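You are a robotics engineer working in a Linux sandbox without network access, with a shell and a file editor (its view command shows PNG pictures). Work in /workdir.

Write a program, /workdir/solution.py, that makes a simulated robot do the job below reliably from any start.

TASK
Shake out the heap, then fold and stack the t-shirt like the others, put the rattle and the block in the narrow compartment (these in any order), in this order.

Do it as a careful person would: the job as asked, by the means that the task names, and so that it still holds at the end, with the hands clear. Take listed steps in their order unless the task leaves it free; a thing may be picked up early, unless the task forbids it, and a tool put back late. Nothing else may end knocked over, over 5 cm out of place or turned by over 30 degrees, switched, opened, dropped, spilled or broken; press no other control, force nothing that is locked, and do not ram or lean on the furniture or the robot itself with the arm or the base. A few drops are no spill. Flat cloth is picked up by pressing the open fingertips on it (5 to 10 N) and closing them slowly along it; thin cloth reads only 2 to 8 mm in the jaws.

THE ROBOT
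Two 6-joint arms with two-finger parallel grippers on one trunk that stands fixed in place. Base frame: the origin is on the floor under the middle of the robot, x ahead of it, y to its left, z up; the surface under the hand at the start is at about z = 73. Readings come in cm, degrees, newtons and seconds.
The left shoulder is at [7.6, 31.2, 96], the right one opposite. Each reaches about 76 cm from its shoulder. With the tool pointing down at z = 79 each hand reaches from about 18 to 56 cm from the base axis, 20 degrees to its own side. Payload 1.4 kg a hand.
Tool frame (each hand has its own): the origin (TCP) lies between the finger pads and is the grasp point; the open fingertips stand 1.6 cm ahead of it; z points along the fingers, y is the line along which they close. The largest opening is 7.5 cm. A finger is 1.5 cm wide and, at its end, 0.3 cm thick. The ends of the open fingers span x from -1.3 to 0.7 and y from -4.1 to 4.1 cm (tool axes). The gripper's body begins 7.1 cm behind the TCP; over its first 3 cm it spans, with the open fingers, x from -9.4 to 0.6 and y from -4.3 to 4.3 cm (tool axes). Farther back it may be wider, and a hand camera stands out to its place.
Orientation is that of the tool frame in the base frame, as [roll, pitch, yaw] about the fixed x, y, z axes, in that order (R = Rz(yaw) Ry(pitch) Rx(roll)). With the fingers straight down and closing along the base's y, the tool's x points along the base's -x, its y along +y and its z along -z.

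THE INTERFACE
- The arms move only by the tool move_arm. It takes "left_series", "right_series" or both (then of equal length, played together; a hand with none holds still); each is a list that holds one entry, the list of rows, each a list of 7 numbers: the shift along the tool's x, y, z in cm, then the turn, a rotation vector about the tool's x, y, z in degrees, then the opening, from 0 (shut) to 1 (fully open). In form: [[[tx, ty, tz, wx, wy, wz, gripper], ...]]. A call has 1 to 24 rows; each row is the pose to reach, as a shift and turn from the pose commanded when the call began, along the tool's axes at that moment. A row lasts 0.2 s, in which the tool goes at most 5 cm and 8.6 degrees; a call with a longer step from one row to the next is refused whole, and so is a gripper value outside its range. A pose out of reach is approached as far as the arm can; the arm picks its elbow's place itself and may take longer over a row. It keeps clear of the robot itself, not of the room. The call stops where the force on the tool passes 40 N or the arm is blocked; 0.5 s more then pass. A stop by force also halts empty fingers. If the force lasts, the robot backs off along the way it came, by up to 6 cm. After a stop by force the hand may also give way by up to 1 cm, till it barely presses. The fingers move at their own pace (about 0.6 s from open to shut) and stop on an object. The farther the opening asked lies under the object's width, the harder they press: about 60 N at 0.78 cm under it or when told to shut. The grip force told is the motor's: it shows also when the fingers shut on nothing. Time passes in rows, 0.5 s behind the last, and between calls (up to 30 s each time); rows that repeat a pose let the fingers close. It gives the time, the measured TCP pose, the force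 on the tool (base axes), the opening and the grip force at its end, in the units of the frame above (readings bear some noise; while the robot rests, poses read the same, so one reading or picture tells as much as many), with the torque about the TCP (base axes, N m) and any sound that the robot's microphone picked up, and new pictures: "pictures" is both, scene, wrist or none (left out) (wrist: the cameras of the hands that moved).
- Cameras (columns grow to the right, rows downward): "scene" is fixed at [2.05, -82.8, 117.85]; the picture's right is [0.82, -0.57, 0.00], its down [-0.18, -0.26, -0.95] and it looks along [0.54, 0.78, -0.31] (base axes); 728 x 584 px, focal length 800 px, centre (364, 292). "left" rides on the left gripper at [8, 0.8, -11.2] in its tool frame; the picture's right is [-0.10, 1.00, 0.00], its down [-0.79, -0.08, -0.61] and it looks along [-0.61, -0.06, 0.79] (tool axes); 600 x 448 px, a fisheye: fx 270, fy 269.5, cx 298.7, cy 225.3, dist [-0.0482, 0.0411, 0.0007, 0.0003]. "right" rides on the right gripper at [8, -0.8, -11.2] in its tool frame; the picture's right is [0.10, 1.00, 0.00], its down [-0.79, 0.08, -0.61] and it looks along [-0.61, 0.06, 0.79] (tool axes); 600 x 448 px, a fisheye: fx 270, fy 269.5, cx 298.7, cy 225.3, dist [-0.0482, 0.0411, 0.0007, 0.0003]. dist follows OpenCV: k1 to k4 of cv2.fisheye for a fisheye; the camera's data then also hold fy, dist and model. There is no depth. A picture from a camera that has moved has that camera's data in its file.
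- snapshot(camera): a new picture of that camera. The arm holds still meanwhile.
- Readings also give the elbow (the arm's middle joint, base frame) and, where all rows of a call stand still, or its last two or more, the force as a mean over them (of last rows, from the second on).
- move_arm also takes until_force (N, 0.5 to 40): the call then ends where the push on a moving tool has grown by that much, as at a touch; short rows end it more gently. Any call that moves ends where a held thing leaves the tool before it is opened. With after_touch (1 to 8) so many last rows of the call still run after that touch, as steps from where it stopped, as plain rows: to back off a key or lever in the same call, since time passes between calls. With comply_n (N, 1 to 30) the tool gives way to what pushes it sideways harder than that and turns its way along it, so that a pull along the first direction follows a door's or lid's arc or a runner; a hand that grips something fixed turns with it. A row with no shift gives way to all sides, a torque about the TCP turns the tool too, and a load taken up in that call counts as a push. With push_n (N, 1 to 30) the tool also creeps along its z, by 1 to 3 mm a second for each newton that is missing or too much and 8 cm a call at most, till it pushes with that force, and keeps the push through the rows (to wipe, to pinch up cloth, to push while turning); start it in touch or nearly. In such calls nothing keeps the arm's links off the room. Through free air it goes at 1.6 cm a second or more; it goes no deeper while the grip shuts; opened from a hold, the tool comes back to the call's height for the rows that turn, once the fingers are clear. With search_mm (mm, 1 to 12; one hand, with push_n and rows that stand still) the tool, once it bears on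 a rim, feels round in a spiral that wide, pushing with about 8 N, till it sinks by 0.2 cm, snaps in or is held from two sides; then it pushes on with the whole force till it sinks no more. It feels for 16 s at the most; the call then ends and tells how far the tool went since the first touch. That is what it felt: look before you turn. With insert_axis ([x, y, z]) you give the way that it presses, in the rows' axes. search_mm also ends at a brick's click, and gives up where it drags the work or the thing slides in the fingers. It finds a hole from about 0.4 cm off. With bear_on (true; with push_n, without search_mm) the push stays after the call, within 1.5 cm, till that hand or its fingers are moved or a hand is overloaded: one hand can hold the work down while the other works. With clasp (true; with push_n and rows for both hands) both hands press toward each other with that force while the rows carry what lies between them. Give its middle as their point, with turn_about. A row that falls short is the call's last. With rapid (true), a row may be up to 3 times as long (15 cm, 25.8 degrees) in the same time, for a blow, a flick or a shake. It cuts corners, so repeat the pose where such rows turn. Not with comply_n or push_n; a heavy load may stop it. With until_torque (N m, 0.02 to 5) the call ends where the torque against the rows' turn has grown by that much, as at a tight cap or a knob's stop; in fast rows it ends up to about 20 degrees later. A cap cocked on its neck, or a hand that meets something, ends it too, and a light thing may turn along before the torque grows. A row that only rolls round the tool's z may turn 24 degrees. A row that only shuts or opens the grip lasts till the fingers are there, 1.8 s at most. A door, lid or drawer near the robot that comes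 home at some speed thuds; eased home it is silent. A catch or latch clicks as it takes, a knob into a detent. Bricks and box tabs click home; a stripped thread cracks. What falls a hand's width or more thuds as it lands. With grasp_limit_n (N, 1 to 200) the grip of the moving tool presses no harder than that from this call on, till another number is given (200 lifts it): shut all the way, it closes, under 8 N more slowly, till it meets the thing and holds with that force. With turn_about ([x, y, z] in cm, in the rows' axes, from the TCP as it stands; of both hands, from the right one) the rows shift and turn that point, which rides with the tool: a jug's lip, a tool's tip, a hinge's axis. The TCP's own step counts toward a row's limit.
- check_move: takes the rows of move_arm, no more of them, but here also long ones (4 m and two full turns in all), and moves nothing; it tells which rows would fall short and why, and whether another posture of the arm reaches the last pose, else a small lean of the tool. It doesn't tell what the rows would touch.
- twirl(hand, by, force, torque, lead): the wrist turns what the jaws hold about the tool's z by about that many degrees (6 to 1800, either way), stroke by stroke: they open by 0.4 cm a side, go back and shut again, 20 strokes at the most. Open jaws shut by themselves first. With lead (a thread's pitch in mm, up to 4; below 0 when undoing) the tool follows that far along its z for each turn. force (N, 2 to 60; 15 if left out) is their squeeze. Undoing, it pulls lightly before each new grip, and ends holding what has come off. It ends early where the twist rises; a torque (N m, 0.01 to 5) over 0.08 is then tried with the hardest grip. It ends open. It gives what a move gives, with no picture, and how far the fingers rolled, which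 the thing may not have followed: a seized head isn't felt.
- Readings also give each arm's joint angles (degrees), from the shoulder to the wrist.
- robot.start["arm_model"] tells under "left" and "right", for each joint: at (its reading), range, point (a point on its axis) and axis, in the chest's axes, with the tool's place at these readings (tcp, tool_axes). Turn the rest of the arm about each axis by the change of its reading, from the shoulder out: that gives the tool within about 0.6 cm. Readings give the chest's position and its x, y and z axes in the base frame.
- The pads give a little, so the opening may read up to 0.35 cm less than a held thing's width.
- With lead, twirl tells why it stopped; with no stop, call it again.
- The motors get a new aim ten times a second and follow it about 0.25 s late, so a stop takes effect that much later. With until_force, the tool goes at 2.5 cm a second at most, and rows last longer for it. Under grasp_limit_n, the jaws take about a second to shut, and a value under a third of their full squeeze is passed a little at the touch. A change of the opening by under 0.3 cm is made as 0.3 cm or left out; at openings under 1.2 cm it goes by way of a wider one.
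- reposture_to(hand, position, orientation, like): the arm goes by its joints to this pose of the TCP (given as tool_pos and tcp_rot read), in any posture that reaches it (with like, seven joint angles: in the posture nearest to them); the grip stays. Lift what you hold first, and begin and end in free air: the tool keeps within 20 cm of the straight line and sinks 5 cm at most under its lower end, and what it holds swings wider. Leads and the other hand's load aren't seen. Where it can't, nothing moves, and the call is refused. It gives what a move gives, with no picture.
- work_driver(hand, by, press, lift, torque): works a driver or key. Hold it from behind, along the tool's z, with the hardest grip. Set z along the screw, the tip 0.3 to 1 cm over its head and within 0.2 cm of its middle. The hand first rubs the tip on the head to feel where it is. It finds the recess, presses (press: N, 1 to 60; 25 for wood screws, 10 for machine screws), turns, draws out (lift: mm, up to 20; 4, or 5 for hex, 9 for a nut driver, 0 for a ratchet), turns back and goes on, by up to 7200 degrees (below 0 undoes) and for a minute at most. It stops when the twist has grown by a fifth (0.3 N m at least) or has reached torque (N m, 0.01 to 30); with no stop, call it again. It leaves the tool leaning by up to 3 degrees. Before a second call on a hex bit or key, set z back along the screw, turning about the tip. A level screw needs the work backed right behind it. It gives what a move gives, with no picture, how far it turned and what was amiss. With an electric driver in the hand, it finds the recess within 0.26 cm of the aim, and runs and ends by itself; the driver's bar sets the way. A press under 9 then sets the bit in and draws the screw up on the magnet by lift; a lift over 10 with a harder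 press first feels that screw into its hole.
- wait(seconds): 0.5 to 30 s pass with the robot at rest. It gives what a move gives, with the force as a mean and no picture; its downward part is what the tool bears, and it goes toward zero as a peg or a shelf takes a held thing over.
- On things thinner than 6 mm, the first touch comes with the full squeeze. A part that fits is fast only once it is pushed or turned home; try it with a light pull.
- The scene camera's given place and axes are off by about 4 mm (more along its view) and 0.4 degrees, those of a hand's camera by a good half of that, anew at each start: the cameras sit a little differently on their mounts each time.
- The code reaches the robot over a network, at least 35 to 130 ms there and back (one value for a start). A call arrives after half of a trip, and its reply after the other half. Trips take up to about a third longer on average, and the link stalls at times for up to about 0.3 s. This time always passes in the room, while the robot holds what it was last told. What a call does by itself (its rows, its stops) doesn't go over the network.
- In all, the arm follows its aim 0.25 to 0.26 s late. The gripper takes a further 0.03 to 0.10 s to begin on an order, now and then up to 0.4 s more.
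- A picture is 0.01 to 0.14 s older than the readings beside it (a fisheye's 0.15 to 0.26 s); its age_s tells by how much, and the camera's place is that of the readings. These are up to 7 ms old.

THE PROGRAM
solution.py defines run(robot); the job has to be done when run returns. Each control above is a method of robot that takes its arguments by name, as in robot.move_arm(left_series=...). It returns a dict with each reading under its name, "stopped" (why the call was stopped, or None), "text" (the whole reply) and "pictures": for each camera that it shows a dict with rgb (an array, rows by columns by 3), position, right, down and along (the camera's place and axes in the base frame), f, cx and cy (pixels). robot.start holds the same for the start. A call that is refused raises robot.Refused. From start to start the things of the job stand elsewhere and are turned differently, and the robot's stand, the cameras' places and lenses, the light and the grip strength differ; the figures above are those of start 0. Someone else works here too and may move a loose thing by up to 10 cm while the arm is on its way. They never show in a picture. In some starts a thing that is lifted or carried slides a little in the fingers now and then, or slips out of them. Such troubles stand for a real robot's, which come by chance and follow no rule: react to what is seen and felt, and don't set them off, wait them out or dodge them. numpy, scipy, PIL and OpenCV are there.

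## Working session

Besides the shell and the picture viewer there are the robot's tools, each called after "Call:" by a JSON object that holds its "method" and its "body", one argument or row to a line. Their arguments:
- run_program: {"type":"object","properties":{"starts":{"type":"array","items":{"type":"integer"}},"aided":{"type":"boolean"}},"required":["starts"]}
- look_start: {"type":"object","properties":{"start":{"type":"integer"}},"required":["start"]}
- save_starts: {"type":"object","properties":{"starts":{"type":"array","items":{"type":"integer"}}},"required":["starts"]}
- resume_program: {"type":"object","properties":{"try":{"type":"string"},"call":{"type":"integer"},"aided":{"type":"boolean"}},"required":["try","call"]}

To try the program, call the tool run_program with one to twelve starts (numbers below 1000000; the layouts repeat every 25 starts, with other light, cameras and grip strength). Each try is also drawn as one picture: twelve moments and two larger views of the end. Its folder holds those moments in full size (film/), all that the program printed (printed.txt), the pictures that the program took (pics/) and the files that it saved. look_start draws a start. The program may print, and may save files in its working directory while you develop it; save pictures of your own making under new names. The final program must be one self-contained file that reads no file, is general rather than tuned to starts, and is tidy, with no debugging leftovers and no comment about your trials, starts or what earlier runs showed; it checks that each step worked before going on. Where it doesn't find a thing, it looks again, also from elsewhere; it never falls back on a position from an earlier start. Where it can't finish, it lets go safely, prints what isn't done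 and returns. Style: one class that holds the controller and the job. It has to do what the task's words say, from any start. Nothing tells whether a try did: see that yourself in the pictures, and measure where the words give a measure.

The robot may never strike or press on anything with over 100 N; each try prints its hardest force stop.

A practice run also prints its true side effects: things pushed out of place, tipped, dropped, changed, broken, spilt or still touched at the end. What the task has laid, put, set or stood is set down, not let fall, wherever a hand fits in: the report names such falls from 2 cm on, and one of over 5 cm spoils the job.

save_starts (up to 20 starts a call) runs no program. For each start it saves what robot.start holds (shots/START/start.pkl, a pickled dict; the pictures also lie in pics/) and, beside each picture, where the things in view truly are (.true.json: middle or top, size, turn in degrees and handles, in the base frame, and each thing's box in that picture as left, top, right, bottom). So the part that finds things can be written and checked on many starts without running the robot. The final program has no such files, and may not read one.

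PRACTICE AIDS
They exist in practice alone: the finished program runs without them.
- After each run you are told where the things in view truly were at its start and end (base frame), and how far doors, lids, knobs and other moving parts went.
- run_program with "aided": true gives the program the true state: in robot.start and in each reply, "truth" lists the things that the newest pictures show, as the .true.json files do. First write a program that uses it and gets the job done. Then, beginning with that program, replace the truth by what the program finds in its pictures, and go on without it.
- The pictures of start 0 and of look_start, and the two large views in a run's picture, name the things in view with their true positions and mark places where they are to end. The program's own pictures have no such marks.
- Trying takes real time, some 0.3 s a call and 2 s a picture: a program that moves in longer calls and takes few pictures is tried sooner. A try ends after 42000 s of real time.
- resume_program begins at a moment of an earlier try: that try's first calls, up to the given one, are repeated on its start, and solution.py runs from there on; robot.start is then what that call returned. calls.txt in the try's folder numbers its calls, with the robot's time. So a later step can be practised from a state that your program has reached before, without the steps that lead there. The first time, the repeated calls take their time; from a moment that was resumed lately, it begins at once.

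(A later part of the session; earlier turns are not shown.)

```bash
cd /workdir/dev; sed -n 1,380p s/p3.py
```

```text
    # ---- Planning ----

    @staticmethod
    def spare_reach(hand, points, closing=None, limit=74.0):
        """How much farther or nearer points could lie: for carrying, or for a pinch that closes along a direction."""
        out = at(points - ROOT[hand], 0)
        if closing is not None:
            limit = 52 + 15.5 * np.minimum(np.abs((unit(out) * left_of(closing)).sum(-1)) + 0.2, 1)
        return np.min([limit - length(out), length(out) - 19, outside(points, *BEAM_OUTLINE) - 7], 0)

    def plan_tray(self, bundle):
        """Where the tray has to stand for both hands to reach its pile, and how strained that is."""
        shifts = np.stack(combinations(np.arange(-24, 45, 1.5), np.arange(-24, 49, 1.5), [0]), 1)
        tray = self.tray[0] + shifts, toward(max(azimuth(self.tray[1]), min(azimuth(bundle[1]) - 45, -10)))
        rim = corners(*tray, TRAY_SIZE)
        margins = [self.spare_reach(hand, spot(tray, -6.2 * SIDE[hand], PILE_IN_TRAY + ahead), limit=limit)
                   for hand in HANDS for ahead, limit in ((11.5, 74.5), (-5, 72))]
        margins += [58 - length(spot(tray, TOY_IN_COMPARTMENT["rattle"], COMPARTMENT_IN_TRAY) - ROOT["right"]),
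                    outside(spot(tray, 0, PILE_IN_TRAY), *BEAM_OUTLINE) - 14,
                    5 - outside(rim, *self.table, TABLE_SIZE).max(0), self.from_wall(rim).min(0),
                    outside(rim, *bundle, PILE_SIZE).min(0) - 2.5,
                    outside(corners(*bundle, PILE_SIZE)[:, None], *tray, TRAY_SIZE).min(0) - 2.5]
        cost = strain(margins) + 0.01 * length(shifts)
        return cost.min(), (tray[0][cost.argmin()], tray[1])

    def plan_shirt(self):
        """Where to lay the shirt: the middle of its hem and the direction of its collar."""
        right, ahead, angle = combinations(np.arange(-36, 25, 1.5), np.arange(-8, 7, 1.0), range(110, 261, 5))
        along = toward(angle)
        shirt = spot(self.table, right, ahead, 0) - 19 * along, along
        edge = spot(shirt, *SHIRT.T[..., None])
        margins = [1.5 - outside(edge, *self.table, TABLE_SIZE).max(0), self.from_wall(edge).min(0) - 2.5,
                   self.from_wall(spot(shirt, 0, -4)) - 2,
                   -outside(spot(shirt, 0, 39), *self.table, TABLE_SIZE),
                   outside(edge, *BEAM_OUTLINE).min(0) - 3,
                   self.spare_reach("left", spot(shirt, 3, 6), limit=70),
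                   self.spare_reach("right", spot(shirt, 16, 30), limit=71),
                   (220 - angle + azimuth(spot(shirt, -6, 18) - ROOT["right"])) / 4]
        for hand in HANDS:
            side = SIDE[hand]
            cuff = 23 * side - 1.6
            margins += [self.spare_reach(hand, spot(shirt, cuff, -1), limit=78),
                        self.from_wall(spot(shirt, cuff, -1)),
                        self.spare_reach(hand, spot(shirt, cuff, 25), limit=70),
                        self.spare_reach(hand, spot(shirt, 6 * side, 3.3), limit=70.5)]
            margins += [self.spare_reach(hand, spot(shirt, 6 * side + x, y), along) for x, y in ((0, 18), (-2, 36))]
            margins += [np.max([self.spare_reach(either, spot(shirt, x * side, y), left_of(along)) for either in HANDS], 0)
                        for x, y in ((21, 27), (14, 4.5))]
        moving_tray = np.minimum(strain([outside(edge, *self.tray, TRAY_SIZE).min(0) - 4]), 1)
        cost = strain(margins) + moving_tray + 0.004 * np.abs(angle - 180)
        best = np.argsort(cost)[:60]
        cost = cost[best] + [self.plan_tray((shirt[0][i] + 9.5 * along[i], along[i]))[0] for i in best]
        return shirt[0][best[cost.argmin()]], along[best[cost.argmin()]]

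    def plan_aside(self, shirt):
        """The nearest place along the table at which the tray leaves the fingers room around the shirt."""
        tray = self.tray[0] - np.outer([0, *range(5, 26)], left_of(self.table[1])), self.tray[1]
        gap = outside(spot(shirt, *SHIRT.T[..., None]), *tray, TRAY_SIZE).min(0)
        enough = (gap > 8) | (gap[0] > 5) | (outside(tray[0], *self.table, TABLE_SIZE) > -14) | (gap == gap[-1])
        return tray[0][enough.argmax()], tray[1]

    # ---- The shirt ----

    def lower(self, goals):
        """Come down on the table from above, till the fingertips press with a few newtons."""
        rows = {}
        for hand, (tip, _) in goals.items():
            out = at(tip - ROOT[hand], 0)
            beyond = min(2.7, 0.047 * length(out)) * (UP + 0.6 * unit(out))
            tips = at(tip, TABLE_Z + 0.2) + np.r_[np.outer([4, 1.8, 0.9, 0.4, 0], UP), -np.outer([0.25, 0.7, 1], beyond)]
            readings = self.room(hand, tips, np.array([self.pose(hand)[1]] * len(tips)))[0]
            rows[hand] = [(ROOT[hand] + tip, rot) for tip, rot in map(forward, readings)]
        self.send(rows)
        for hand in goals:
            if self.reading[hand + "_force"][2] > 22:
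                self.send({hand: [rows[hand][-3]]})

    def pinch_poses(self, grips, opening, lean):
        """Poses for grips, and their cost. A grip is (point, way inward, closing azimuth, slack).

        With a way of unit length the inner fingertip comes down on the point; with a short one the jaws' middle does.
        """
        outward = {hand: -grip[1] * opening * JAWS / 2 for hand, grip in grips.items()}
        rots, cost = self.choose({hand: self.level(at(point, TABLE_Z + 0.2), closing, slack, lean, outward[hand])
                                  for hand, (point, _, closing, slack) in grips.items()})
        return {hand: (grips[hand][0] + rot[:, 1] * (rot[:, 1] @ outward[hand]), rot) for hand, rot in rots.items()}, cost

    def pinch(self, grips, opening, lean, least=0.14):
        """Pinch cloth, and again farther in where the jaws hold less than they should. Returns the hands' poses."""
        goals, cost = self.pinch_poses(grips, opening, lean)
        if cost > NO_ROOM:
            raise RuntimeError("the shirt is out of reach")
        self.opening.update(dict.fromkeys(grips, opening))
        self.reach({hand: (at(tip, TABLE_Z + 7.5), rot) for hand, (tip, rot) in goals.items()})
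        empty = list(grips)
        for again in range(3):
            if again:
                self.opening.update(dict.fromkeys(empty, opening))
                goals.update({hand: (goals[hand][0] + 0.8 * unit(grips[hand][1]), goals[hand][1]) for hand in empty})
                self.trace([{hand: (at(goals[hand][0], TABLE_Z + 5), goals[hand][1]) for hand in empty}])
            self.lower({hand: goals[hand] for hand in empty})
            self.jaws(empty, 0.0)
            empty = [hand for hand in grips if self.width(hand) < least * (1 - again / 5)]
            if not empty:
                return {hand: (at(tip, TABLE_Z + 0.5), rot) for hand, (tip, rot) in goals.items()}
        raise RuntimeError("the cloth could not be pinched")

    def shake(self, hands, swing):
        self.send({hand: [(self.aim[hand][0] + k * swing, self.aim[hand][1]) for k in (1, -1, 1, -1, 0)]
                   for hand in hands}, rapid=True)

    def release(self, ways, opening):
        """Open the jaws and draw each hand out of the cloth, along its way as far as it can, and then up."""
        self.jaws(ways, opening)
        try:
            self.trace([{hand: (self.pose(hand)[0] + way + unit(way) * more + rise * UP, self.pose(hand)[1])
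                         for hand, way in ways.items()} for more, rise in ((0, 0.8), (2, 3.5), (2, 10))], 3)
        except RuntimeError:
            self.shift(ways, 10 * UP - sum(ways.values()) / len(ways))
        self.shake_off(ways)

    def shake_off(self, hands):
        """Make sure that no cloth clings to the raised fingers."""
        for _ in range(4):
            self.jaws(hands, 0.0)
            hands = [hand for hand in hands if self.width(hand) > 0.05]
            if not hands:
                return
            self.jaws(hands, 0.75)
            self.shake(hands, 6 * UP)
        raise RuntimeError("the cloth clings to a finger")

    def turn_over(self, held, targets, height, tilt):
        """Carry pinched cloth in an arc to its targets, or else back. Returns the direction in which it went."""
        way = unit(at(sum(targets[hand] - held[hand][0] for hand in held), 0))
        try:
            self.trace([{hand: (tip + (targets[hand] - tip) * (1 - np.cos(t)) / 2 + height * np.sin(t) * UP,
                                about(left_of(way) * tilt * t / np.pi) @ rot) for hand, (tip, rot) in held.items()}
                        for t in np.linspace(0, np.pi, 9)[1:]], 2.8)
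        except RuntimeError:
            if max(length(self.measured(hand) - targets[hand]) for hand in held) > 3:
                self.trace([{hand: (tip + rise * UP, rot) for hand, (tip, rot) in held.items()} for rise in (4, 1)], 2.8)
                raise
        return way

    def pass_over(self, grip, pull):
        """With the right hand, draw a piece of the shirt toward the left one, which can't reach it."""
        tip, rot = self.pinch({"right": grip}, 0.45, 10)["right"]
        self.trace([{"right": (tip + pull * t + 1.2 * UP, rot)} for t in (0.2, 1)], 2.5)
        self.release({"right": 1.5 * unit(pull)}, 0.4)

    def heap_grips(self):
        """Grips on the two tips that stick out farthest from the heap toward either hand."""
        cloth = self.see_cloth(ring(at(self.heap, 75), 16), 74, ["right"])
        angles = np.arange(-60, 61, 2)
        ways = toward(azimuth(self.table[1]) + 108 + angles)
        way = ways[np.argmax(np.ptp(cloth @ ways.T, axis=0) - (angles / 35) ** 2)]
        left, right = farthest(cloth, way), farthest(cloth, -way)
        way = unit(left - right)
        cuff = cloth[length(cloth - left - 1.7 * left_of(way)) < 3].mean(0) - 0.5 * way
        inward = -toward(azimuth(way) + 22)
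        return {"left": (cuff, inward, azimuth(inward), 90),
                "right": (right + 1.85 * way - 0.45 * left_of(way), 0.1 * way, azimuth(way) + 80, 45)}

    def pick_heap(self):
        """Take the heap by both sleeves, after passing the left one over if the left hand can't reach it."""
        for _ in range(3):
            grips = self.heap_grips()
            cuff, inward, _, _ = grips["left"]
            if length(cuff - ROOT["left"]) < 65:
                break
            pull = unit(unit(at(ROOT["left"] - cuff, 0)) - 0.5 * inward) * (length(cuff - ROOT["left"]) - 59)
            self.pass_over(grips["left"], pull)
            self.heap = self.heap + pull / 2
        held = self.pinch(grips, 0.55, 15, 0.17)
        self.heap = None
        return held

    def pick_sleeves(self, shirt):
        """Take a badly laid shirt by its outermost ends, to shake it out once more."""
        cloth, grips = self.see_shirt(shirt), {}
        for hand in HANDS:
            out = spot((0, shirt[1]), 0.97 * SIDE[hand], 0.26, 0)
            grips[hand] = cloth[length(cloth - farthest(cloth, out)) < 3.7].mean(0), -out, azimuth(out), 90
        return self.pinch(grips, 0.55, 15)

    def shake_out(self, held, shirt):
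        """Hold the shirt up by its sleeves, shake it, and lay it down from the hem to the shoulders."""
        span, middle = held["left"][0] - held["right"][0], (held["left"][0] + held["right"][0]) / 2
        across = -left_of(shirt[1])
        swivel = wrap(azimuth(across) - azimuth(span))
        rots = {hand: tool(azimuth(rot[:, 1]) - 98 + swivel, 10) for hand, (_, rot) in held.items()}

        def station(half, ahead, z, *more):
            tips = {hand: self.within_reach(hand, spot(shirt, half * SIDE[hand] - 1.6, ahead, z)) for hand in HANDS}
            best, _ = self.choose({hand: self.bent(hand, [tips[hand] + shift for shift in (0, *more)], rots[hand], across)
                                   for hand in HANDS})
            return {hand: (tips[hand], best[hand]) for hand in HANDS}

        rise = [{hand: (at(middle + (spot(shirt, 0, 21) - middle) * t, z)
                        + SIDE[hand] * max(half, length(span) / 2) * toward(azimuth(span) + swivel * t),
                        turn("z", swivel * t) @ held[hand][1]) for hand in HANDS}
                for t, z, half in ((0, 84, 0), (0.3, 97, 13.5), (0.7, 105, 16))]
        self.trace(rise + [station(max(19, length(span) / 2), 21, 109), station(23, 21, 109, 4 * shirt[1], -4 * shirt[1])])
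        half = length(self.measured("left") - self.measured("right")) / 2
        self.shake(HANDS, 4 * shirt[1])
        self.trace([station(half, *place) for place in ((-3, 103.5), (-2.3, 99), (1.5, 90.7), (15.5, 77), (24.5, 74))], 3.5)
        if min(map(self.width, HANDS)) < 0.05:
            raise RuntimeError("a sleeve slipped out of the fingers")
        self.release({hand: 0.3 * SIDE[hand] * across for hand in HANDS}, 0.5)

    def see_shirt(self, shirt, z=73.5):
        return self.see_cloth(spot(shirt, *SHIRT.T), z)

    @staticmethod
    def align(cloth, shirt, body):
        """The shirt's frame, corrected by its hem and by the first cm of its sides."""
        for _ in range(2):
            x, y = within(shirt, cloth)
            hem = np.percentile(y[np.abs(x - np.median(x)) < 8], 0.7)
            levels = [level for level in range(3, body) if np.any(np.abs(y - hem - level) < 0.5)]
            middles = [np.percentile(x[np.abs(y - hem - level) < 0.5], [0, 100]).mean() for level in levels]
            slope = np.clip(np.polyfit(levels, middles, 1)[0], -0.12, 0.12)
            offset = np.median(middles - slope * np.array(levels))
            shirt = spot(shirt, offset, hem, 0), unit(shirt[1] - left_of(shirt[1]) * slope)
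        return shirt

    def brush(self, shirt, strokes, deeper):
        """Hold the shirt down near its hem with the left hand, and sweep its flaps open with the right, just above it."""
        yaw, lean = combinations(range(-120, 121, 10), range(18, 47, 4))
        cost = 0.3 * np.abs(yaw) + np.abs(lean - 42)
        hold = spot(shirt, 3, 5.5, TABLE_Z + 0.2)
        points = {"left": nearer(hold, ROOT["left"], 66.5), "right": spot(shirt, *strokes[0].start, strokes[0].z)}
        if length(points["left"] - hold) > 4.5:
            raise RuntimeError("the shirt lies out of the left hand's reach")
        rots, _ = self.choose({hand: ([point, point + 6 * UP], tool(azimuth(shirt[1]) + 100 * SIDE[hand] + yaw, lean), cost)
                               for hand, point in points.items()})
        self.opening = dict.fromkeys(HANDS, 0.0)
        self.reach({hand: (points[hand] + 6 * UP, rots[hand]) for hand in HANDS})
        self.lower({"left": (points["left"], rots["left"])})
        with suppress(RuntimeError):
            for stroke in strokes:
                stations = [{"right": (spot(shirt, *place, stroke.z - deeper + rise), rots["right"])}
                            for place, rises in ((stroke.start, (5, 0.8, 0)), (stroke.end, (0, 6))) for rise in rises]
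                self.trace(stations[:2], 3.5)
                self.trace(stations[2:], 2.5)
        self.trace([{"right": (spot(shirt, *place, TABLE_Z + 8), rots["right"])} for place in (strokes[-1].end, (-8, 27))])
        self.shift(["left"], 9 * UP)

    def covers(self, cloth, shirt, places, slack=0.5):
        """Whether there is cloth at these places of the shirt's frame, as far as they lie on the table."""
        points = spot(shirt, *np.transpose(places))
        return all(length(cloth - point).min() < slack for point in points[outside(points, *self.table, TABLE_SIZE) < -1])

    def smooth(self, shirt):
        """Stroke the laid shirt toward its collar and its sleeves till it lies open. Returns its frame."""
        cloth, strokes = self.see_shirt(shirt), STROKES[:3]
        if not self.covers(cloth, shirt, [(8, 8), (-8, 8), (8, 18), (-8, 18)]):
            raise RuntimeError("the shirt did not fall open")
        shirt = self.align(cloth, shirt, 15)
        for deeper, slack in ((0, 0.5), (0.15, 2), (0.25, 3.5)):
            self.brush(shirt, strokes, deeper)
            cloth = self.see_shirt(shirt)
            shirt = self.align(cloth, shirt, 19)
            if not self.covers(cloth, shirt, [(11, 3), (-11, 3), (11, 16), (-11, 16)]):
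                break
            strokes = [stroke for stroke in STROKES if not self.covers(cloth, shirt, stroke.opens, slack)]
            if not strokes:
                return shirt
        raise RuntimeError("the shirt does not lie open")

    def spread(self, shirt):
        """Shake the shirt out and lay it flat. Returns its frame."""
        self.shake_out(self.pick_sleeves(shirt) if self.heap is None else self.pick_heap(), shirt)
        return self.smooth(shirt)

    def fold_edge(self, point, inward, target, opening, height):
        """Fold an edge of the shirt over, with the hand that gets at it best."""
        grip = point, inward, azimuth(inward), 30
        hand = min(HANDS, key=lambda hand: self.pinch_poses({hand: grip}, opening, 10)[1] + abs(length(target - ROOT[hand]) - 40))
        way = self.turn_over(self.pinch({hand: grip}, opening, 10), {hand: target}, height, 48)
        self.release({hand: way * (1 + height / 6)}, 0.3)

    @staticmethod
    def face_collar(cloth, shirt):
        """The shirt's frame, turned toward the notch of its collar if the outline shows that."""
        x, y = within(shirt, cloth)
        places, span = np.arange(-4, 4.1, 0.25), np.arange(-6, 6.1, 0.25)
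        top = np.array([[np.max(y[np.abs(x - place - step) < 0.2], initial=0) for step in span] for place in places])
        (slopes, _), misfit = np.polyfit(span, (top - np.interp(np.abs(span), *COLLAR_OUTLINE.T)).T, 1, full=True)[:2]
        best = misfit.argmin()
        offset = places[best] if misfit[best] < 0.08 * len(span) and abs(slopes[best]) < 0.25 else -1
        return shirt[0], unit(36 * shirt[1] - offset * left_of(shirt[1]))

    def fold_sleeve(self, shirt, cloth, side):
        """Carry a sleeve across the chest, which folds that side of the shirt in."""
        out = spot((0, shirt[1]), 0.97 * side, -0.26, 0)
        chest = (np.abs(within(shirt, cloth)[1] - 27) < 2) & (outside(cloth, *self.table, TABLE_SIZE) < -1.5)
        point = farthest(cloth[chest], out, 2) - 2.6 * out
        x, y = within(shirt, point)
        crease, slant, z = (9.3, 1.5, 75.8) if side > 0 else (-8.6, 2.3, 75.2)
        self.fold_edge(point, -out, spot(shirt, 2 * crease - x, y + slant, z), 0.5, 0.7 * (abs(x) - 8))

    def fold_hem(self, strip, cloth, side):
        """Fold in a corner of the hem that has not come over with the sleeve."""
        x, y = within(strip, cloth)
        level, out = max(4.5, y[(y < 13) & (side * x > 8.3)].mean()), -side * left_of(strip[1])
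        point = farthest(cloth[np.abs(y - level) < 0.7], out) - 3.2 * out
        travel = np.interp(np.max(side * x[y < 13]), [10.5, 11.7, 13.5], [4.9, 6.5, 7.2])
        self.fold_edge(point, -out, at(point - travel * out, 74.6), 0.7, 3.5)

    def fold_sides(self, shirt):
        """Fold in the sleeves, then the sides near the hem, till a straight strip is left. Returns its points."""
        for step in range(8):
            cloth = self.see_shirt(shirt, 73.8)
            x, y = within(shirt, cloth)
            if np.ptp(y) < 31 or abs(y.min()) > 6:
                raise RuntimeError("the shirt is crumpled")
            chest = x[np.abs(y - 26) < 3]
            sleeves = [side for side in (-1, 1) if np.max(side * chest) > 14]
            widths = {side: np.percentile(side * (x[y < y.min() + 13] - chest.mean()), 99.7) for side in (1, -1)}
            wider, slack = max(widths, key=widths.get), 0.5 * max(0, step - 4)
            if sleeves:
                self.fold_sleeve(self.face_collar(cloth, shirt), cloth, sleeves[0])
            elif widths[wider] - slack > (9.8 if sum(widths.values()) > 19.2 else 11):
                self.fold_hem((spot(shirt, chest.mean(), y.min()), shirt[1]), cloth, wider)
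            else:
                return cloth
        raise RuntimeError("the shirt's sides stick out")

    @staticmethod
    def axis(cloth, along):
        """The frame at the rear end of an oblong of cloth, and its length."""
        for _ in range(2):
            y = cloth @ along
            rear, front = cloth[y < y.min() + 7.5].mean(0), cloth[y > y.max() - 7.5].mean(0)
            along = unit(front - rear)
        y = (cloth - rear) @ along
        return (rear + along * y.min(), along), np.ptp(y)

    @staticmethod
    def end_grips(cloth, frame, insets, level, margin, toe):
        """Grips on an oblong's rear corners, a margin inside its sides at this level, turned in by the angle toe."""
        x, y = within(frame, cloth)
        sides, grips = np.percentile(x[np.abs(y - level) < 0.5], [0, 100]) + [margin, -margin], {}
        for hand, side, inset in zip(HANDS, sides, insets):
            closing = azimuth(frame[1]) - toe * SIDE[hand]
            grips[hand] = spot(frame, side, y[np.abs(x - side) < 0.5].min() + inset), toward(closing), closing, 30
        return grips

    def fold(self, shirt):
        """Fold the sides in and lay the shoulders over onto the hem, so that the collar shows. Returns the bundle's frame."""
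        for again in range(3):
            cloth = self.fold_sides(shirt)
            top, size = self.axis(cloth, -shirt[1])
            grips = self.end_grips(cloth, top, (3.8, 3.8), 6.5, 2.2, 20)
            if again == 2 or self.pinch_poses({"left": grips["left"]}, 0.65, 33)[1] < NO_ROOM / 2:
                break
            pull = unit(at(ROOT["left"] - grips["left"][0], 0))
            self.pass_over((grips["left"][0], -pull, azimuth(pull), 90), 4 * pull)
        held = self.pinch(grips, 0.65, 33, 0.19)
        x, y = within(top, cloth)
        middle = np.percentile(x[y > size - 12], [0.3, 99.7]).mean()
        x, y = within(top, np.array([held[hand][0] for hand in HANDS]))
        targets = spot(top, middle + 1.02 * x + 0.45, 15.2 + size / 2 - np.maximum(y - y.min() - 1.5, 0), 76.2)
        way = self.turn_over(held, dict(zip(HANDS, targets)), 11, 0)
        self.release(dict.fromkeys(HANDS, 3.3 * way + 0.3 * UP), 0.4)
        return spot(top, 0, size - PILE_SIZE[0] / 2), top[1]

    def see_bundle(self, bundle, z):
        return self.see_cloth(at(corners(*bundle, PILE_SIZE + 6), z), z)

    def stack(self, bundle, pile):
        """Lift the bundle by the corners of its fold and lay it on the pile, collar first."""
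        cloth = self.see_bundle(bundle, 74.5)
        fold, size = self.axis(cloth, bundle[1])
        if abs(size - PILE_SIZE[0]) > 6 or outside(cloth, *self.tray, TRAY_SIZE).min() < -2:
            raise RuntimeError("no folded shirt lies beside the tray")
        held = self.pinch(self.end_grips(cloth, fold, (4.4, 4.7), 3.5, 2.5, 0), 0.9, 33, 0.5)
        hang, across = 15.5, left_of(pile[1])
```

```bash
cd /workdir/dev; sed -n 380,760p s/p3.py
```

```text
        hang, across = 15.5, left_of(pile[1])
        sides = {hand: within(fold, self.measured(hand))[0] for hand in HANDS}
        swivel = wrap(azimuth(pile[1]) - azimuth(fold[1]))
        lift = [{hand: (tip + fold[1] * hang * ahead + rise * UP, rot) for hand, (tip, rot) in held.items()}
                for ahead, rise in ((0.07, 0.42 * hang), (0.34, 0.82 * hang), (0.8, hang), (0.5, hang + 9.5))]
        lay = [{hand: self.within_reach(hand, spot(pile, sides[hand] - 0.2, 10.35 - hang * np.cos(t) + np.sin(t) ** 2,
                                                   79 + 0.93 * hang * np.sin(t))) for hand in HANDS}
               for t in np.radians([85, 70, 50, 30, 15, 0])]
        rots, _ = self.choose({hand: self.bent(hand, [lay[-1][hand], lay[-3][hand]], turn("z", swivel) @ held[hand][1], across)
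                               for hand in HANDS})
        start, end = spot(fold, 0, 1.2 + 0.5 * hang), spot(pile, 0, 12)
        carry = [{hand: (spot((start + (end - start) * t, toward(azimuth(fold[1]) + swivel * t)), sides[hand], 0, 83.6 + hang - t),
                         about(t * rotation_vector(rots[hand] @ rot.T)) @ rot) for hand, (_, rot) in held.items()}
                 for t in (0.33, 0.67, 1)]
        self.trace(lift + carry, 3)
        self.trace([{hand: (tips[hand], rots[hand]) for hand in HANDS} for tips in lay], 2.5)
        self.settle(lay[-1])
        self.release({hand: 0.6 * SIDE[hand] * across - 1.8 * pile[1] for hand in HANDS}, 0.45)
        self.stacked = True

    @staticmethod
    def pushes(cloth, edge, again):
        """Start and end points for pushing in what sticks out ahead of an edge of the pile, given as a flat frame."""
        x, y = within(edge, cloth)
        beyond = {place: np.max(y[np.abs(x - place) < 2.6], initial=0) for place in (-7, -2.3, 2.3, 7)}
        return [(spot(edge, place, out + 2, PILE_Z - 0.6), spot(edge, place, 0.2 - 0.6 * again, PILE_Z - 0.6 + 0.5 * again))
                for place, out in beyond.items() if out > 0.8 and y.max() > 1.2 + 0.15 * again]

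    def tuck(self, pushes):
        """Push an edge of the shirt in with the shut fingers of the hand that gets at it best."""
        yaw, lean = combinations(range(0, 360, 15), range(1, 46, 4))
        points = [*pushes[0], *pushes[-1], pushes[-1][0] + 7 * UP, pushes[0][0] + 7 * UP]
        choices = [self.choose({hand: (points, tool(yaw, lean), np.abs(lean - 13) + abs(length(points[0] - ROOT[hand]) - 40))})
                   for hand in HANDS]
        rots, cost = min(choices, key=lambda choice: choice[1])
        if cost < 200:
            [(hand, rot)] = rots.items()
            self.opening[hand] = 0.0
            self.reach({hand: (points[-1], rot)})
            way = [start + (end - start) * t + rise * UP for start, end in pushes
                   for t, rise in ((0, 3), (0, 0.6), (0, 0), (0.8, 0), (1, 0), (0.4, 0.3), (0.2, 3))]
            self.trace([{hand: (tip, rot)} for tip in way + [way[-1] + 4 * UP]], 1.5)

    def square_up(self, pile):
        """Push in the edges of the stacked shirt that stick out over those of the pile."""
        offset = pile[0] - self.tray[0]
        for again in range(4):
            view = self.find_tray()
            pile = self.tray[0] + offset, pile[1]
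            near = outside(GRID, *pile, PILE_SIZE) < 8
            cloth = GRID[morph(self.from_above(view, PILE_Z + 1.2, view.cloth)[0] & near, cv2.MORPH_OPEN, 1)]
            if len(cloth) < 100 * CELLS_PER_CM ** 2:
                raise RuntimeError("the shirt is not on the pile")
            edges = [(pile[0] + out * half, out)
                     for out, half in zip(toward(azimuth(pile[1]) + np.array([-90, 90, 0, 180])), PILE_SIZE[[1, 1, 0, 0]] / 2)]
            todo = [self.pushes(cloth, edge, again) for edge in edges]
            if again == 3 or not any(todo):
                break
            for pushes in filter(None, todo):
                with suppress(*self.troubles):
                    self.attempt(self.tuck, pushes, tries=1)
        if not all(-3 < within(edge, cloth)[1].max() < 2.5 for edge in edges):
            raise RuntimeError("the shirt's edges are off those of the pile")

    # ---- The tray ----

    def find_tray(self):
        """Look at the tray afresh. Returns the view of it."""
        view = self.view_of(at(corners(*self.tray, TRAY_SIZE + 6), RIM_Z), ["right"])
        tray = self.see_tray([view]) or self.see_tray(self.survey())
        if tray is None:
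            raise RuntimeError("the tray is not in view")
        self.tray = tray[0], tray[1] * np.sign(tray[1] @ self.tray[1])
        return view

    def clear_of_beam(self, tray, leeway, swivels=(0,)):
        """A place within leeway of the given one at which the stack stays best clear of the robot's beam."""
        radius, angle, swivel = combinations(np.linspace(0, leeway, 8), range(0, 360, 15), swivels)
        moved = tray[0] + radius[:, None] * toward(angle), toward(azimuth(tray[1]) + swivel)
        stack = perimeter(corners(spot(moved, 0, PILE_IN_TRAY), moved[1], PILE_SIZE), 40)
        shift = self.tray_shift(moved, tray)
        cost = (shift + shift ** 2 / (leeway + 1) + 1e4 * (shift > leeway + 0.01) + 0.15 * np.abs(swivel)
                + 3 * (np.maximum(1 - outside(stack, *BEAM_OUTLINE), 0) ** 2).sum(0)
                + 40 * np.maximum(1.2 - self.from_wall(corners(*moved, TRAY_SIZE)).min(0), 0))
        return moved[0][cost.argmin()], moved[1][cost.argmin()]

    @staticmethod
    def tray_shift(tray, other):
        """How far the tray's middle, or the pile in it, lies from where it does at another place."""
        return np.maximum(*(length(spot(tray, 0, ahead) - spot(other, 0, ahead)) for ahead in (0, PILE_IN_TRAY)))

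    def tray_path(self, start, goal):
        shift, swivel = goal[0] - start[0], wrap(azimuth(goal[1]) - azimuth(start[1]))
        return [self.clear_of_beam((start[0] + shift * t, toward(azimuth(start[1]) + swivel * t)),
                                   length(shift) * t * (1 - t) * 1.5) for t in np.linspace(0, 1, 6)]

    def slide_tray(self, goal):
        """Slide the tray by a side of its rim."""
        shift, swivel = goal[0] - self.tray[0], wrap(azimuth(goal[1]) - azimuth(self.tray[1]))
        path, options = self.tray_path(self.tray, goal), []
        for right, ahead in ((-12.1, 13.5), (12.1, 13.5), (-12.1, 4), (12.1, 4), (-12.1, -7), (12.1, -7)):
            tips = [spot(tray, right, ahead, 74.3) for tray in path]
            points, rots, cost = self.level(tips[0], azimuth(self.tray[1]) + 90, 0, 10)
            cost = cost + self.crowding("right", [tips[-1], tips[-1] + 7 * UP], turn("z", swivel) @ rots)
            rots, cost = self.choose({"right": (points, rots, cost)})
            lever = abs((tips[0] - self.tray[0]) @ left_of(unit(shift)))
            cost += lever + (ahead < 9) * (15 + 100 * self.stacked) + 10 * (right > 0)
            if self.heap is not None:
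                cost += 30 * max(0, 17 - length(tips[0] - self.heap))
            options.append((cost, tips, rots["right"]))
        cost, tips, rot = min(options, key=lambda option: option[0])
        if cost > NO_ROOM:
            raise RuntimeError("the tray is out of reach")
        self.opening["right"] = 0.42
        self.reach({"right": (tips[0] + 9 * UP, rot)})
        self.trace([{"right": (tips[0] + 3 * UP, rot)}], 3)
        self.settle({"right": tips[0] + 3 * UP})
        self.shift(["right"], -3 * UP, step=1.5)
        self.jaws(["right"], 0.0)
        if 0.3 < self.width("right") < 1.5:
            self.tray = None
            try:
                self.trace([{"right": (tip, turn("z", swivel * t) @ rot)} for tip, t in zip(tips[1:], np.arange(1, 6) / 5)], 2)
                self.settle({"right": at(tips[-1], self.measured("right")[2])})
            finally:
                self.tray = goal[0] + at(self.measured("right") - tips[-1], 0), goal[1]
        self.jaws(["right"], 0.33)
        self.shift(["right"], 9 * UP)

    def bring_tray(self, goal, tolerance):
        """Slide the tray till it is seen to stand at the goal. Returns the last view of it."""
        for slides in range(5):
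            if slides:
                self.slide_tray(goal)
            view = self.find_tray()
            if max(length(self.tray[0] - goal[0]), 15 * length(self.tray[1] - goal[1])) < tolerance * (1 + slides / 5):
                return view
        raise RuntimeError("the tray did not get to its place")

    # ---- The toys ----

    def toy_grips(self, name, hand):
        """Fingertip points, rotations and costs of the ways in which a hand can take a toy."""
        middle, along = self.toys[name]
        sides, rolls = ((0, 180), (-20, 0, 20)) if name == "rattle" else ((0, 90, 180, 270), (0,))
        side, off, lean, roll = combinations(sides, range(-40, 41, 10), range(-20, 65, 7), rolls)
        yaw = azimuth(along) + side + off
        rots = about(toward(yaw) * roll[:, None]) @ tool(yaw, lean)
        spans = rots[:, :, 1] * TOY_OPENING[name] * JAWS / 2
        tips = at(middle + 1.2 * rots[:, :, 2], np.maximum(middle[2] - 1.25, TABLE_Z + 0.15 + np.abs(spans[:, 2:])))
        cost = (0.5 * np.abs(lean - 10) + off ** 2 / 20 + np.abs(roll)
                + self.crowding(hand, [tips, hover(tips, rots), tips + 8 * UP], rots))
        fingers = middle + np.array([spans, -spans])
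        cost += 60 * np.maximum(1.5 - np.abs(outside(fingers, *self.tray, TRAY_SIZE)).min(0), 0)
        for other in self.toys.keys() - {name}:
            cost += 60 * np.maximum(2 - outside(fingers, *self.toys[other], TOY_SIZE[other]).min(0), 0)
        return tips, rots, cost

    def easiest(self, names):
        return min(names, key=lambda name: min(self.toy_grips(name, hand)[2].min() for hand in HANDS))

    def plan_carry(self, name, hand, places):
        """The best way for a hand to take a toy to one of the places (point, azimuths or None, cost)."""
        tips, rots, cost = self.toy_grips(name, hand)
        best, plans = np.argsort(cost)[:60], []
        for place, angles, extra in places:
            grip, angle, roll = combinations(best, range(0, 360, 20) if angles is None else angles,
                                             (-20, -10, 0, 10, 20) if name == "rattle" else (0,))
            held_along = azimuth(rots[grip][:, :, 1]) - 90
            turns = about(toward(angle) * roll[:, None]) @ turn("z", angle - held_along)
            down, there = place + turns @ (tips[grip] - self.toys[name][0])[..., None] @ [1], turns @ rots[grip]
            total = (cost[grip] + extra + np.abs(roll) + 100 * np.abs(there[:, 2, 1]) ** 2
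                     + self.crowding(hand, [down, down + 10 * UP], there))
            i = total.argmin()
            plans.append((total[i], hand, (tips[grip[i]], rots[grip[i]]), (down[i], there[i]), (place, toward(angle[i]))))
        return min(plans, key=lambda plan: plan[0])

    def search_toys(self, names):
        """Look over the table, stretch by stretch and from other places, till these toys are found."""
        for right in (-13, 13, -40, 40):
            if not set(names) <= self.toys.keys():
                self.toys.update(self.see_toys(self.view_of(ring(spot(self.table, right, 0), 22)), None))
        for sweep in (0, 1):
            if not set(names) <= self.toys.keys():
                self.note_toys(self.survey(sweep))

    def find_toy(self, name):
        """Look for a toy where it was last known to be, and then everywhere."""
        last = self.toys.pop(name, None)
        if last is not None:
            self.toys.update(self.see_toys(self.view_of(ring(last[0], 17)), None))
        self.search_toys([name])
        if name not in self.toys:
            raise RuntimeError(f"the {name} was not found")

    def carry_toy(self, name, places):
        """Pick a toy up and set it down at one of the places."""
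        for _ in range(5):
            cost, hand, (tip, rot), _, _ = min((self.plan_carry(name, hand, places) for hand in HANDS), key=lambda plan: plan[0])
            if cost > NO_ROOM:
                raise RuntimeError(f"the {name} is out of reach")
            self.opening[hand] = 1.0
            self.reach({hand: (hover(tip, rot), rot)})
            seen = self.see_toys(self.look([hand])[0], None).get(name)
            if seen is None or length(seen[0] - self.toys[name][0]) > 3:
                self.find_toy(name)
                continue
            self.toys[name] = seen
            cost, _, (tip, rot), (down, there), result = self.plan_carry(name, hand, places)
            if cost < NO_ROOM and self.take_toy(name, hand, tip, rot):
                break
            self.find_toy(name)
        else:
            raise RuntimeError(f"the {name} could not be picked up")
        self.travel({hand: (at(down, max(81, self.ground(down, 12) + 5)), there)}, 81.5)
        self.toys[name] = result
        self.set_down(hand, down, there)

    def set_down(self, hand, tip, rot):
        """Lower a held toy in small steps till it bears the hand, and let it go."""
        self.trace([{hand: (tip + 4.5 * UP, rot)}], 3)
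        self.settle({hand: tip + 4.5 * UP})
        free = max(0, self.measured(hand)[2] - self.pose(hand)[0][2])
        for drop in (2.7, 0.6, 0.6, 0.5, 0.4):
            self.shift([hand], -drop * UP, step=1.0)
            if self.measured(hand)[2] - self.pose(hand)[0][2] > free + 0.75:
                break
        self.jaws([hand], min(1.0, (self.width(hand) + 1.6) / JAWS))
        self.shift([hand], 2 * UP - 2 * rot[:, 2], 12 * UP - 2 * rot[:, 2], step=3)

    def take_toy(self, name, hand, tip, rot):
        """Grip a toy and lift it. Returns whether it is held."""
        self.opening[hand] = TOY_OPENING[name]
        near = (tip + hover(tip, rot)) / 2
        self.trace([{hand: (hover(tip, rot), rot)}, {hand: (near, rot)}])
        self.settle({hand: near})
        self.shift([hand], tip - near, step=1.0)
        if self.measured(hand)[2] < tip[2] + 2:
            self.jaws([hand], 0.0)
        held = self.opening[hand] == 0 and 0.7 < self.width(hand) < 4.4
        if not held:
            self.jaws([hand], TOY_OPENING[name])
        self.shift([hand], 8 * UP, step=2)
        return held and self.width(hand) > 0.7

    def free_places(self, name, taken, wanted):
        """Places for a toy on the bare table, away from its edges and the taken rectangles, and near a point."""
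        right, ahead = combinations(range(-52, 53, 2), range(-19, 18, 2))
        points = spot(self.table, right, ahead, MIDDLE_Z[name])
        taken = taken + [(*toy, TOY_SIZE[other]) for other, toy in self.toys.items() if other != name]
        gap = np.min([outside(points, *area) for area in taken + [(*self.tray, TRAY_SIZE), BEAM_OUTLINE]], 0)
        brink = np.minimum(TABLE_SIZE[1] / 2 - np.abs(right), TABLE_SIZE[0] / 2 + ahead)
        places = []
        for hand in HANDS:
            cost = (15 * np.maximum(TOY_SIZE[name][0] / 2 + 5 - gap, 0) + 0.3 * length(points - wanted)
                    + 3 * np.maximum(np.abs(length(points - ROOT[hand]) - 38) - 12, 0) + 0.4 * np.maximum(16 - brink, 0) ** 2)
            places += [(points[i], None, cost[i]) for i in np.argsort(cost)[:12:4]]
        return places

    def make_room(self, shirt):
        """Set aside the toys that lie where the shirt or the tray will be, and the tray if it is in the way."""
        aside, near = self.plan_aside(shirt), self.plan_tray((spot(shirt, 0, 9.5), shirt[1]))[1]
        taken = [(spot(shirt, 0, 10), shirt[1], (20, 32)), (spot(shirt, 0, 28), shirt[1], (22, 48)),
                 (self.heap, self.table[1], (22, 24))]
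        taken += [(*tray, TRAY_SIZE) for tray in self.tray_path(aside, near)]
        self.search_toys(TOYS)
        names = [name for name, toy in self.toys.items()
                 if min(outside(corners(*toy, TOY_SIZE[name]), *area).min() for area in taken) < 3]
        while names:
            name = self.easiest(names)
            self.carry_toy(name, self.free_places(name, taken, self.toys[name][0]))
            names.remove(name)
        if length(aside[0] - self.tray[0]) > 3:
            self.bring_tray(aside, 2)

    def packed(self, name):
        compartment = spot(self.tray, 0, COMPARTMENT_IN_TRAY), self.tray[1], (7.7, 23.4)
        ends = TOY_SIZE[name][:2] - 3.5
        return name in self.toys and outside(corners(*self.toys[name], ends), *compartment).max() < -0.5

    def pack_toy(self, name):
        """Put a toy into the compartment, by way of the table between the arms if no hand reaches both."""
        for _ in range(2):
            angles = azimuth(self.tray[1]) + np.array([90, -90] if name == "rattle" else [-30, -15, 0, 15, 30, 165, 180, 195])
            places = [(spot(self.tray, TOY_IN_COMPARTMENT[name], COMPARTMENT_IN_TRAY, MIDDLE_Z[name] + 0.6), angles, 0)]
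            if min(self.plan_carry(name, hand, places)[0] for hand in HANDS) < 130:
                break
            self.carry_toy(name, self.free_places(name, [], ROOT["right"] + 38 * toward(40)))
        self.carry_toy(name, places)
        self.toys.update(self.see_toys(self.find_tray(), None))

    def pack_toys(self):
        self.search_toys(TOYS)
        for _ in TOYS:
            loose = [name for name in self.toys if not self.packed(name)]
            if loose:
                self.pack_toy(self.easiest(loose))
        for name in TOYS:
            if not self.packed(name):
                raise RuntimeError(f"the {name} is not in the compartment")

    # ---- The job ----

    def let_go(self):
        """Set down whatever the hands hold, open them and raise them."""
        holding = {hand: self.pose(hand) for hand in HANDS if self.opening[hand] == 0 and self.width(hand) > 0.01}
        if holding:
            with suppress(*self.troubles):
                self.trace([{hand: (at(tip, min(tip[2], self.ground(tip, 2) + 1.5)), rot)
                             for hand, (tip, rot) in holding.items()}], 2.5)
        for hand in holding:
            with suppress(*self.troubles):
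                self.jaws([hand], min(1.0, (self.width(hand) + 2.5) / JAWS))
        for hand in HANDS:
            with suppress(*self.troubles):
                self.shift([hand], max(0, 82 - self.pose(hand)[0][2]) * UP, step=2.5)
            with suppress(*self.troubles):
                self.ease(hand)
        with suppress(*self.troubles):
            self.shift(HANDS, 7 * UP)

    def attempt(self, step, *arguments, tries=4):
        """Do a step; where it fails, let go and begin it anew."""
        for left in reversed(range(tries)):
            try:
                return step(*arguments)
            except self.troubles as trouble:
                print(f"{step.__name__}: {trouble}")
                self.let_go()
                if not left:
                    raise

    def stack_shirt(self):
        shirt = self.plan_shirt()
        self.attempt(self.make_room, shirt)
        bundle = self.attempt(self.fold, self.attempt(self.spread, shirt, tries=3), tries=3)
        pile = self.see_pile(self.attempt(self.bring_tray, self.plan_tray(bundle)[1], 2))
        self.attempt(self.stack, bundle, pile, tries=3)
        self.attempt(self.square_up, pile, tries=2)

    def fill_compartment(self):
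        self.attempt(self.find_tray, tries=2)
        self.attempt(self.pack_toys, tries=6)

    def return_tray(self):
        goal = self.clear_of_beam(self.home, 3.3, range(-21, 22, 3))
        self.attempt(self.bring_tray, goal, min(1.3, 4 - self.tray_shift(goal, self.home)), tries=2)

    def work(self):
        """Do the job part by part, and tell what is left undone."""
        try:
            self.attempt(self.take_stock, tries=2)
        except self.troubles as trouble:
            print(f"Not done: the whole job ({trouble}).")
            return
        for part, what in ((self.stack_shirt, "folding and stacking the shirt neatly"),
                           (self.fill_compartment, "putting the toys in the compartment"),
                           (self.return_tray, "putting the tray back")):
            try:
                part()
            except self.troubles as trouble:
                print(f"Not done: {what} ({trouble}).")
                self.let_go()


def run(robot):
    GiftPacker(robot).work()
```

```bash
cd /workdir/dev; cat ../runs/031_start120/printed.txt | cut -c1-220 | tail -30; cat lg.py; cat wrap.py; cat var.py
```

```text
pack_toys: a move was stopped: stopped in row 5 (right hand): the force on the tool passed its limit at 40 N (the readings are from after the stop); the commanded pose is now the measured one
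import sys,pickle,glob,os
exec(compile(''.join(open(f'/workdir/dev/s/p{i}.py').read() for i in (1,2,3)),'sol','exec'))
np.set_printoptions(precision=1,suppress=True,linewidth=220,legacy='1.25')
def starts(run,arg='all'): return [p.split('start')[1] for p in sorted([os.path.dirname(p) for p in glob.glob(f'/workdir/runs/{run}_start*/log2.pkl')],key=lambda p:int(p.split('start')[1].split('_')[0])%25)] if arg=='all' else arg.split(',')
class Log:
    def __init__(s,run,start):
        s.E=[];f=open(f'/workdir/runs/{run}_start{start}/log2.pkl','rb');s.name=start
        try:
            while 1: s.E.append(pickle.load(f))
        except Exception: pass
        s.M={e['n']:e for e in s.E if e['kind']=='move'};s.g=GiftPacker(SimpleNamespace(start=s.E[0]['r'],Refused=KeyError))
    def at(s,n):
        e=s.M[n];g=s.g;g.__dict__.update({k:(dict(v) if isinstance(v,dict) else v) for k,v in e['state'].items()});g.reading=e['r'];g.aim=dict(s.M.get(n+1,e)['aim']);return g
    def pic(s,n,c): p=s.M[n]['r']['pictures'][c];return dict(p,rgb=cv2.imdecode(p['rgb'],1))
    def hands(s,n): return [h for h in HANDS if h+'_series' in s.M[n]['kw']]
    def view(s,n,h=None): h=h or s.hands(n)[0];return s.at(n).interpret(h,s.pic(n,h))
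    def find(s,*words): return [n for n,e in s.M.items() if all(any(x in e['stage'] for x in w.split('|')) for w in words)]
    def truth(s,n,name):
        for k in list(range(n,0,-1))+list(range(n,len(s.M))):
            T=[t for t in s.M[k]['r'].get('truth') or [] if name in t['name']]
            if T: return max(T,key=lambda t:t.get('centre',[0,0,0])[2])
    def rec(s,kind): return [e for e in s.E if e['kind']==kind]
    def top(s,n,frame,z,half,W,h=None):
        h=h or s.hands(n)[0];g=s.at(n);p=s.pic(n,h);eye,ax=g.camera(SimpleNamespace(hand=h,joints=g.joints(h,True)));u=(np.arange(W)-W/2)*2*half/W
        im=cv2.remap(p['rgb'],to_pixels(p,(spot(frame,u[None],-u[:,None],z)-eye)@ax.T),None,cv2.INTER_CUBIC).astype(float)
        im=np.clip(im*150/max(30,np.median(im)),0,255).astype(np.uint8);cv2.putText(im,f'{s.name}:{n}{h[0]}',(2,14),0,.5,(255,0,0),1)
        return im,lambda X:tuple(int(W/2+k*v*W/2/half) for k,v in zip((1,-1),within(frame,X)))
def sheet(rows):
    n=max(map(len,rows));z=0*next(r[0] for r in rows if r);cv2.imwrite('/tmp/v.png',np.vstack([np.hstack(r+[z]*(n-len(r))) for r in rows])[...,::-1])
def grid(ims,c): sheet([ims[i:i+c] for i in range(0,len(ims),c)])


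import os, pickle, sys, time, traceback
def _stage():
    f = sys._getframe(); n = []
    while f:
        if hasattr(GiftPacker, f.f_code.co_name) and not f.f_code.co_name.startswith("_"): n.append(f.f_code.co_name)
        f = f.f_back
    return [x for x in n[::-1] if x not in ("run", "send", "drive", "trace", "attempt", "work", "stack_shirt", "spread", "fill_compartment")]
class _Spy:
    def __init__(s, robot): s.robot = robot; s.start = robot.start; s.Refused = robot.Refused; s.file = open("log2.pkl", "wb"); s.n = 0; s.t0 = time.time()
    def put(s, **e): pickle.dump(dict(e, n=s.n, stage=_stage()), s.file); s.file.flush()
    def move_arm(s, **kw):
        st = _stage(); own = "pictures" in kw
        if not own and st:
            if st[-1] in ("shake_out", "shake", "stack", "turn_over"): kw["pictures"] = "both"
            elif st[-1] == "lower" or st[-2:] in (["pinch", "jaws"], ["take_toy", "jaws"], ["carry_toy", "jaws"], ["slide_tray", "jaws"]): kw["pictures"] = "wrist"
        r = s.robot.move_arm(**kw); s.n += 1; q = {k: v for k, v in r.items() if k != "text"}; g = s.g
        q["pictures"] = {c: dict(p, rgb=cv2.imencode(".png" if own else ".jpg", p["rgb"])[1]) for c, p in (r.get("pictures") or {}).items()}
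        s.put(kind="move", kw=kw, r=q, aim=dict(g.aim), wall=time.time() - s.t0, cpu=time.process_time(),
              state=dict(table=g.table, tray=g.tray, toys=dict(g.toys), joint_error=dict(g.joint_error), root=dict(g.root), stacked=g.stacked))
        return r
def _watch(name):
    f = getattr(GiftPacker, name); static = isinstance(GiftPacker.__dict__[name], staticmethod)
    def small(x):
        if isinstance(x, np.ndarray) and x.size > 200 or isinstance(x, SimpleNamespace): return None
        return [small(y) for y in x] if isinstance(x, (tuple, list)) else x
    def _w(self, *a, **k):
        out = f(*a, **k) if static else f(self, *a, **k)
        self.robot.put(kind=name, args=small(a), out=small(out)); return out
    _w.__name__ = name; setattr(GiftPacker, name, _w)
def run(robot):
    for n in "plan_shirt face_collar align axis pinch turn_over see_pile see_tray heap_grips take_toy stack slide_tray carry_toy".split():
        if hasattr(GiftPacker, n): _watch(n)
    spy = _Spy(robot); spy.put(kind="start", r=robot.start); g = spy.g = GiftPacker(spy)
    _variant(g, robot)
    try:
        g.work()
    except Exception:
        tb = traceback.format_exc(); spy.put(kind="error", text=tb); print("EXC", tb[-400:])

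def _variant(g, robot): pass
```

```bash
cd /workdir/dev; cat t40.py; cat t41.py; cat fv.py
```

```text
"""flap widths at the hem before the half fold, their change through it, and the widths of strip, bundle and stack"""
from lg import *
R=[]
for run in sys.argv[1].split(','):
  for s in starts(run):
    L=Log(run,s);A=[e for e in L.rec('axis') if 'fold' in e['stage']];B=[e for e in L.rec('axis') if 'stack' in e['stage']];Q=L.find('look','square_up')
    if not B or not Q: continue
    top,size=A[-1]['out'];a,b=A[-1]['n'],B[0]['n'];sh=L.rec('align')[-1]['out']
    def cloth(n,z): v=L.view(n);g=L.at(n);g.view_of=lambda *a:v;return g.see_cloth(spot(top,*SHIRT.T),z)
    x,y=within(top,cloth(a,73.8));C=lambda n:np.array(within(top,np.array(L.truth(n,'green')['own_corners'][:2])))
    c0,c1=C(a),C(b);E=np.percentile(x[np.abs(y-size+5)<1],[.3,99.7]);flap=(c0[0]-E)*[1,-1]
    wid=[np.ptp(x[np.abs(y-l)<1.5]) for l in (8,14,20,26,size-6)]
    f=B[0]['out'][0];bx,by=within(f,cloth(b,74.5));bw=np.ptp(np.percentile(bx,[.1,99.9]))
    pile=L.rec('stack')[-1]['args'][1];v=L.view(Q[0]);g=L.at(Q[0]);c=GRID[morph(g.from_above(v,78.6,v.cloth)[0]&(outside(GRID,*pile,PILE_SIZE)<8),cv2.MORPH_OPEN,1)];sw=np.ptp(np.percentile(within(pile,c)[0],[.1,99.9]))
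    H=''.join('LR'[int(within(top,list(p['out'].values())[0][0])[0]>0)] for p in L.rec('pinch') if 'fold_hem' in p['stage'])
    R.append((bw,f"{run}:{s:<3} {H:2} turn {wrap(azimuth(-top[1])-azimuth(sh[1])):5.1f} len {size:.1f} w {np.array(wid)} flap {flap} moved {(c1[0]-c0[0])*[1,-1]} bundle {bw:.1f} stack {sw:.1f}"))
R.sort();[print(r[1]) for r in R[::-1]]
"""true neck and hem positions (shirt frame) at each look of fold_sides, and the chest's edges"""
from lg import *
R=[];D=[]
for run in sys.argv[1].split(','):
  for s in starts(run):
    L=Log(run,s);B=[e for e in L.rec('axis') if 'stack' in e['stage']]
    if not B: continue
    sh=L.rec('align')[-1]['out'];looks=L.find('look','fold_sides');ns=[n for n in looks if n+1 not in looks][:3]
    def cloth(n,z): v=L.view(n);g=L.at(n);g.view_of=lambda *a:v;return g.see_cloth(spot(sh,*SHIRT.T),z)
    T=[L.truth(n,'green') for n in ns];nk=np.array([within(sh,np.array(t['neck'])) for t in T]);P=[p for p in L.rec('turn_over') if 'fold_sleeve' in p['stage']][:2]
    F=[p['out'] for p in L.rec('face_collar')][:2]
    g=[np.array(within(f,list(p['args'][0].values())[0][0])) for p,f in zip(P,F)];hands=''.join(list(p['args'][0])[0][0] for p in P)
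    x,y=within(sh,cloth(ns[2],73.8));E=lambda l:np.percentile(x[np.abs(y-l)<.7],[0,100])
    fc=[within(sh,spot(f,0,36))[0] for f in F]
    r=np.r_[nk[:,0],fc,g[0],g[1],E(29)-nk[2,0],E(20),E(5)];D.append(r)
    R.append((r[2]-r[1],f"{run}:{s:<3} {hands} neck {r[:3]} est {r[3:5]} grips {r[5:7]}{r[7:9]} y29-neck {r[9:11]} y20 {r[11:13]} y5 {r[13:15]}"))
R.sort();[print(r[1]) for r in R];print(np.mean(D,0),np.std(D,0),sep='\n')
"""fv.py RUN starts: laid shirt, then the views of the fold stage, bundle and stack"""
from lg import *
rows=[];N=10;W=170
for s in starts(*sys.argv[1:3]):
    L=Log(sys.argv[1],s);sh=L.rec('plan_shirt')[0]['out'];row=[];st=L.find('stack');u=lambda a:[n for n in a if n+1 not in a]
    f=u(L.find('look','fold_sides'));f=f if len(f)<=7 else f[:6]+f[-1:]
    ns=L.find('look','smooth')[:1]+f+[0]*(7-len(f))+L.find('look','see_bundle')[:1]+[n for n in L.find('look','find_tray') if st and n>st[-1]][:1];al=L.find('look')+[9999]
    for n in ns:
        if not n: row.append(np.zeros((W,W,3),np.uint8));continue
        S=L.M[n]['stage'];fr,z,half=(spot(sh,0,19),sh[1]),73.7,25
        if 'see_bundle' in S: fr,z,half=(spot(sh,0,10),-sh[1]),74.5,16
        if 'find_tray' in S: t=L.M[n+1]['state']['tray'];fr,z,half=(spot(t,0,PILE_IN_TRAY),t[1]),78.8,16
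        im,px=L.top(n,fr,z,half,W);m=min(k for k in al if k>n)
        if 'find_tray' in S: cv2.polylines(im,[np.array([px(p) for p in corners(*fr,PILE_SIZE)])],True,(255,255,0),1)
        for k in L.find('lower'):
            if n<k<m:
                g=L.at(k)
                for h in L.hands(k): p,R=g.pose(h,g.joints(h,True));y=R[:,1]*g.width(h)/2;cv2.line(im,px(p-y),px(p+y),(255,0,0) if h=='right' else (0,0,255),1)
        row.append(im)
    rows.append(row)
sheet(rows)
```

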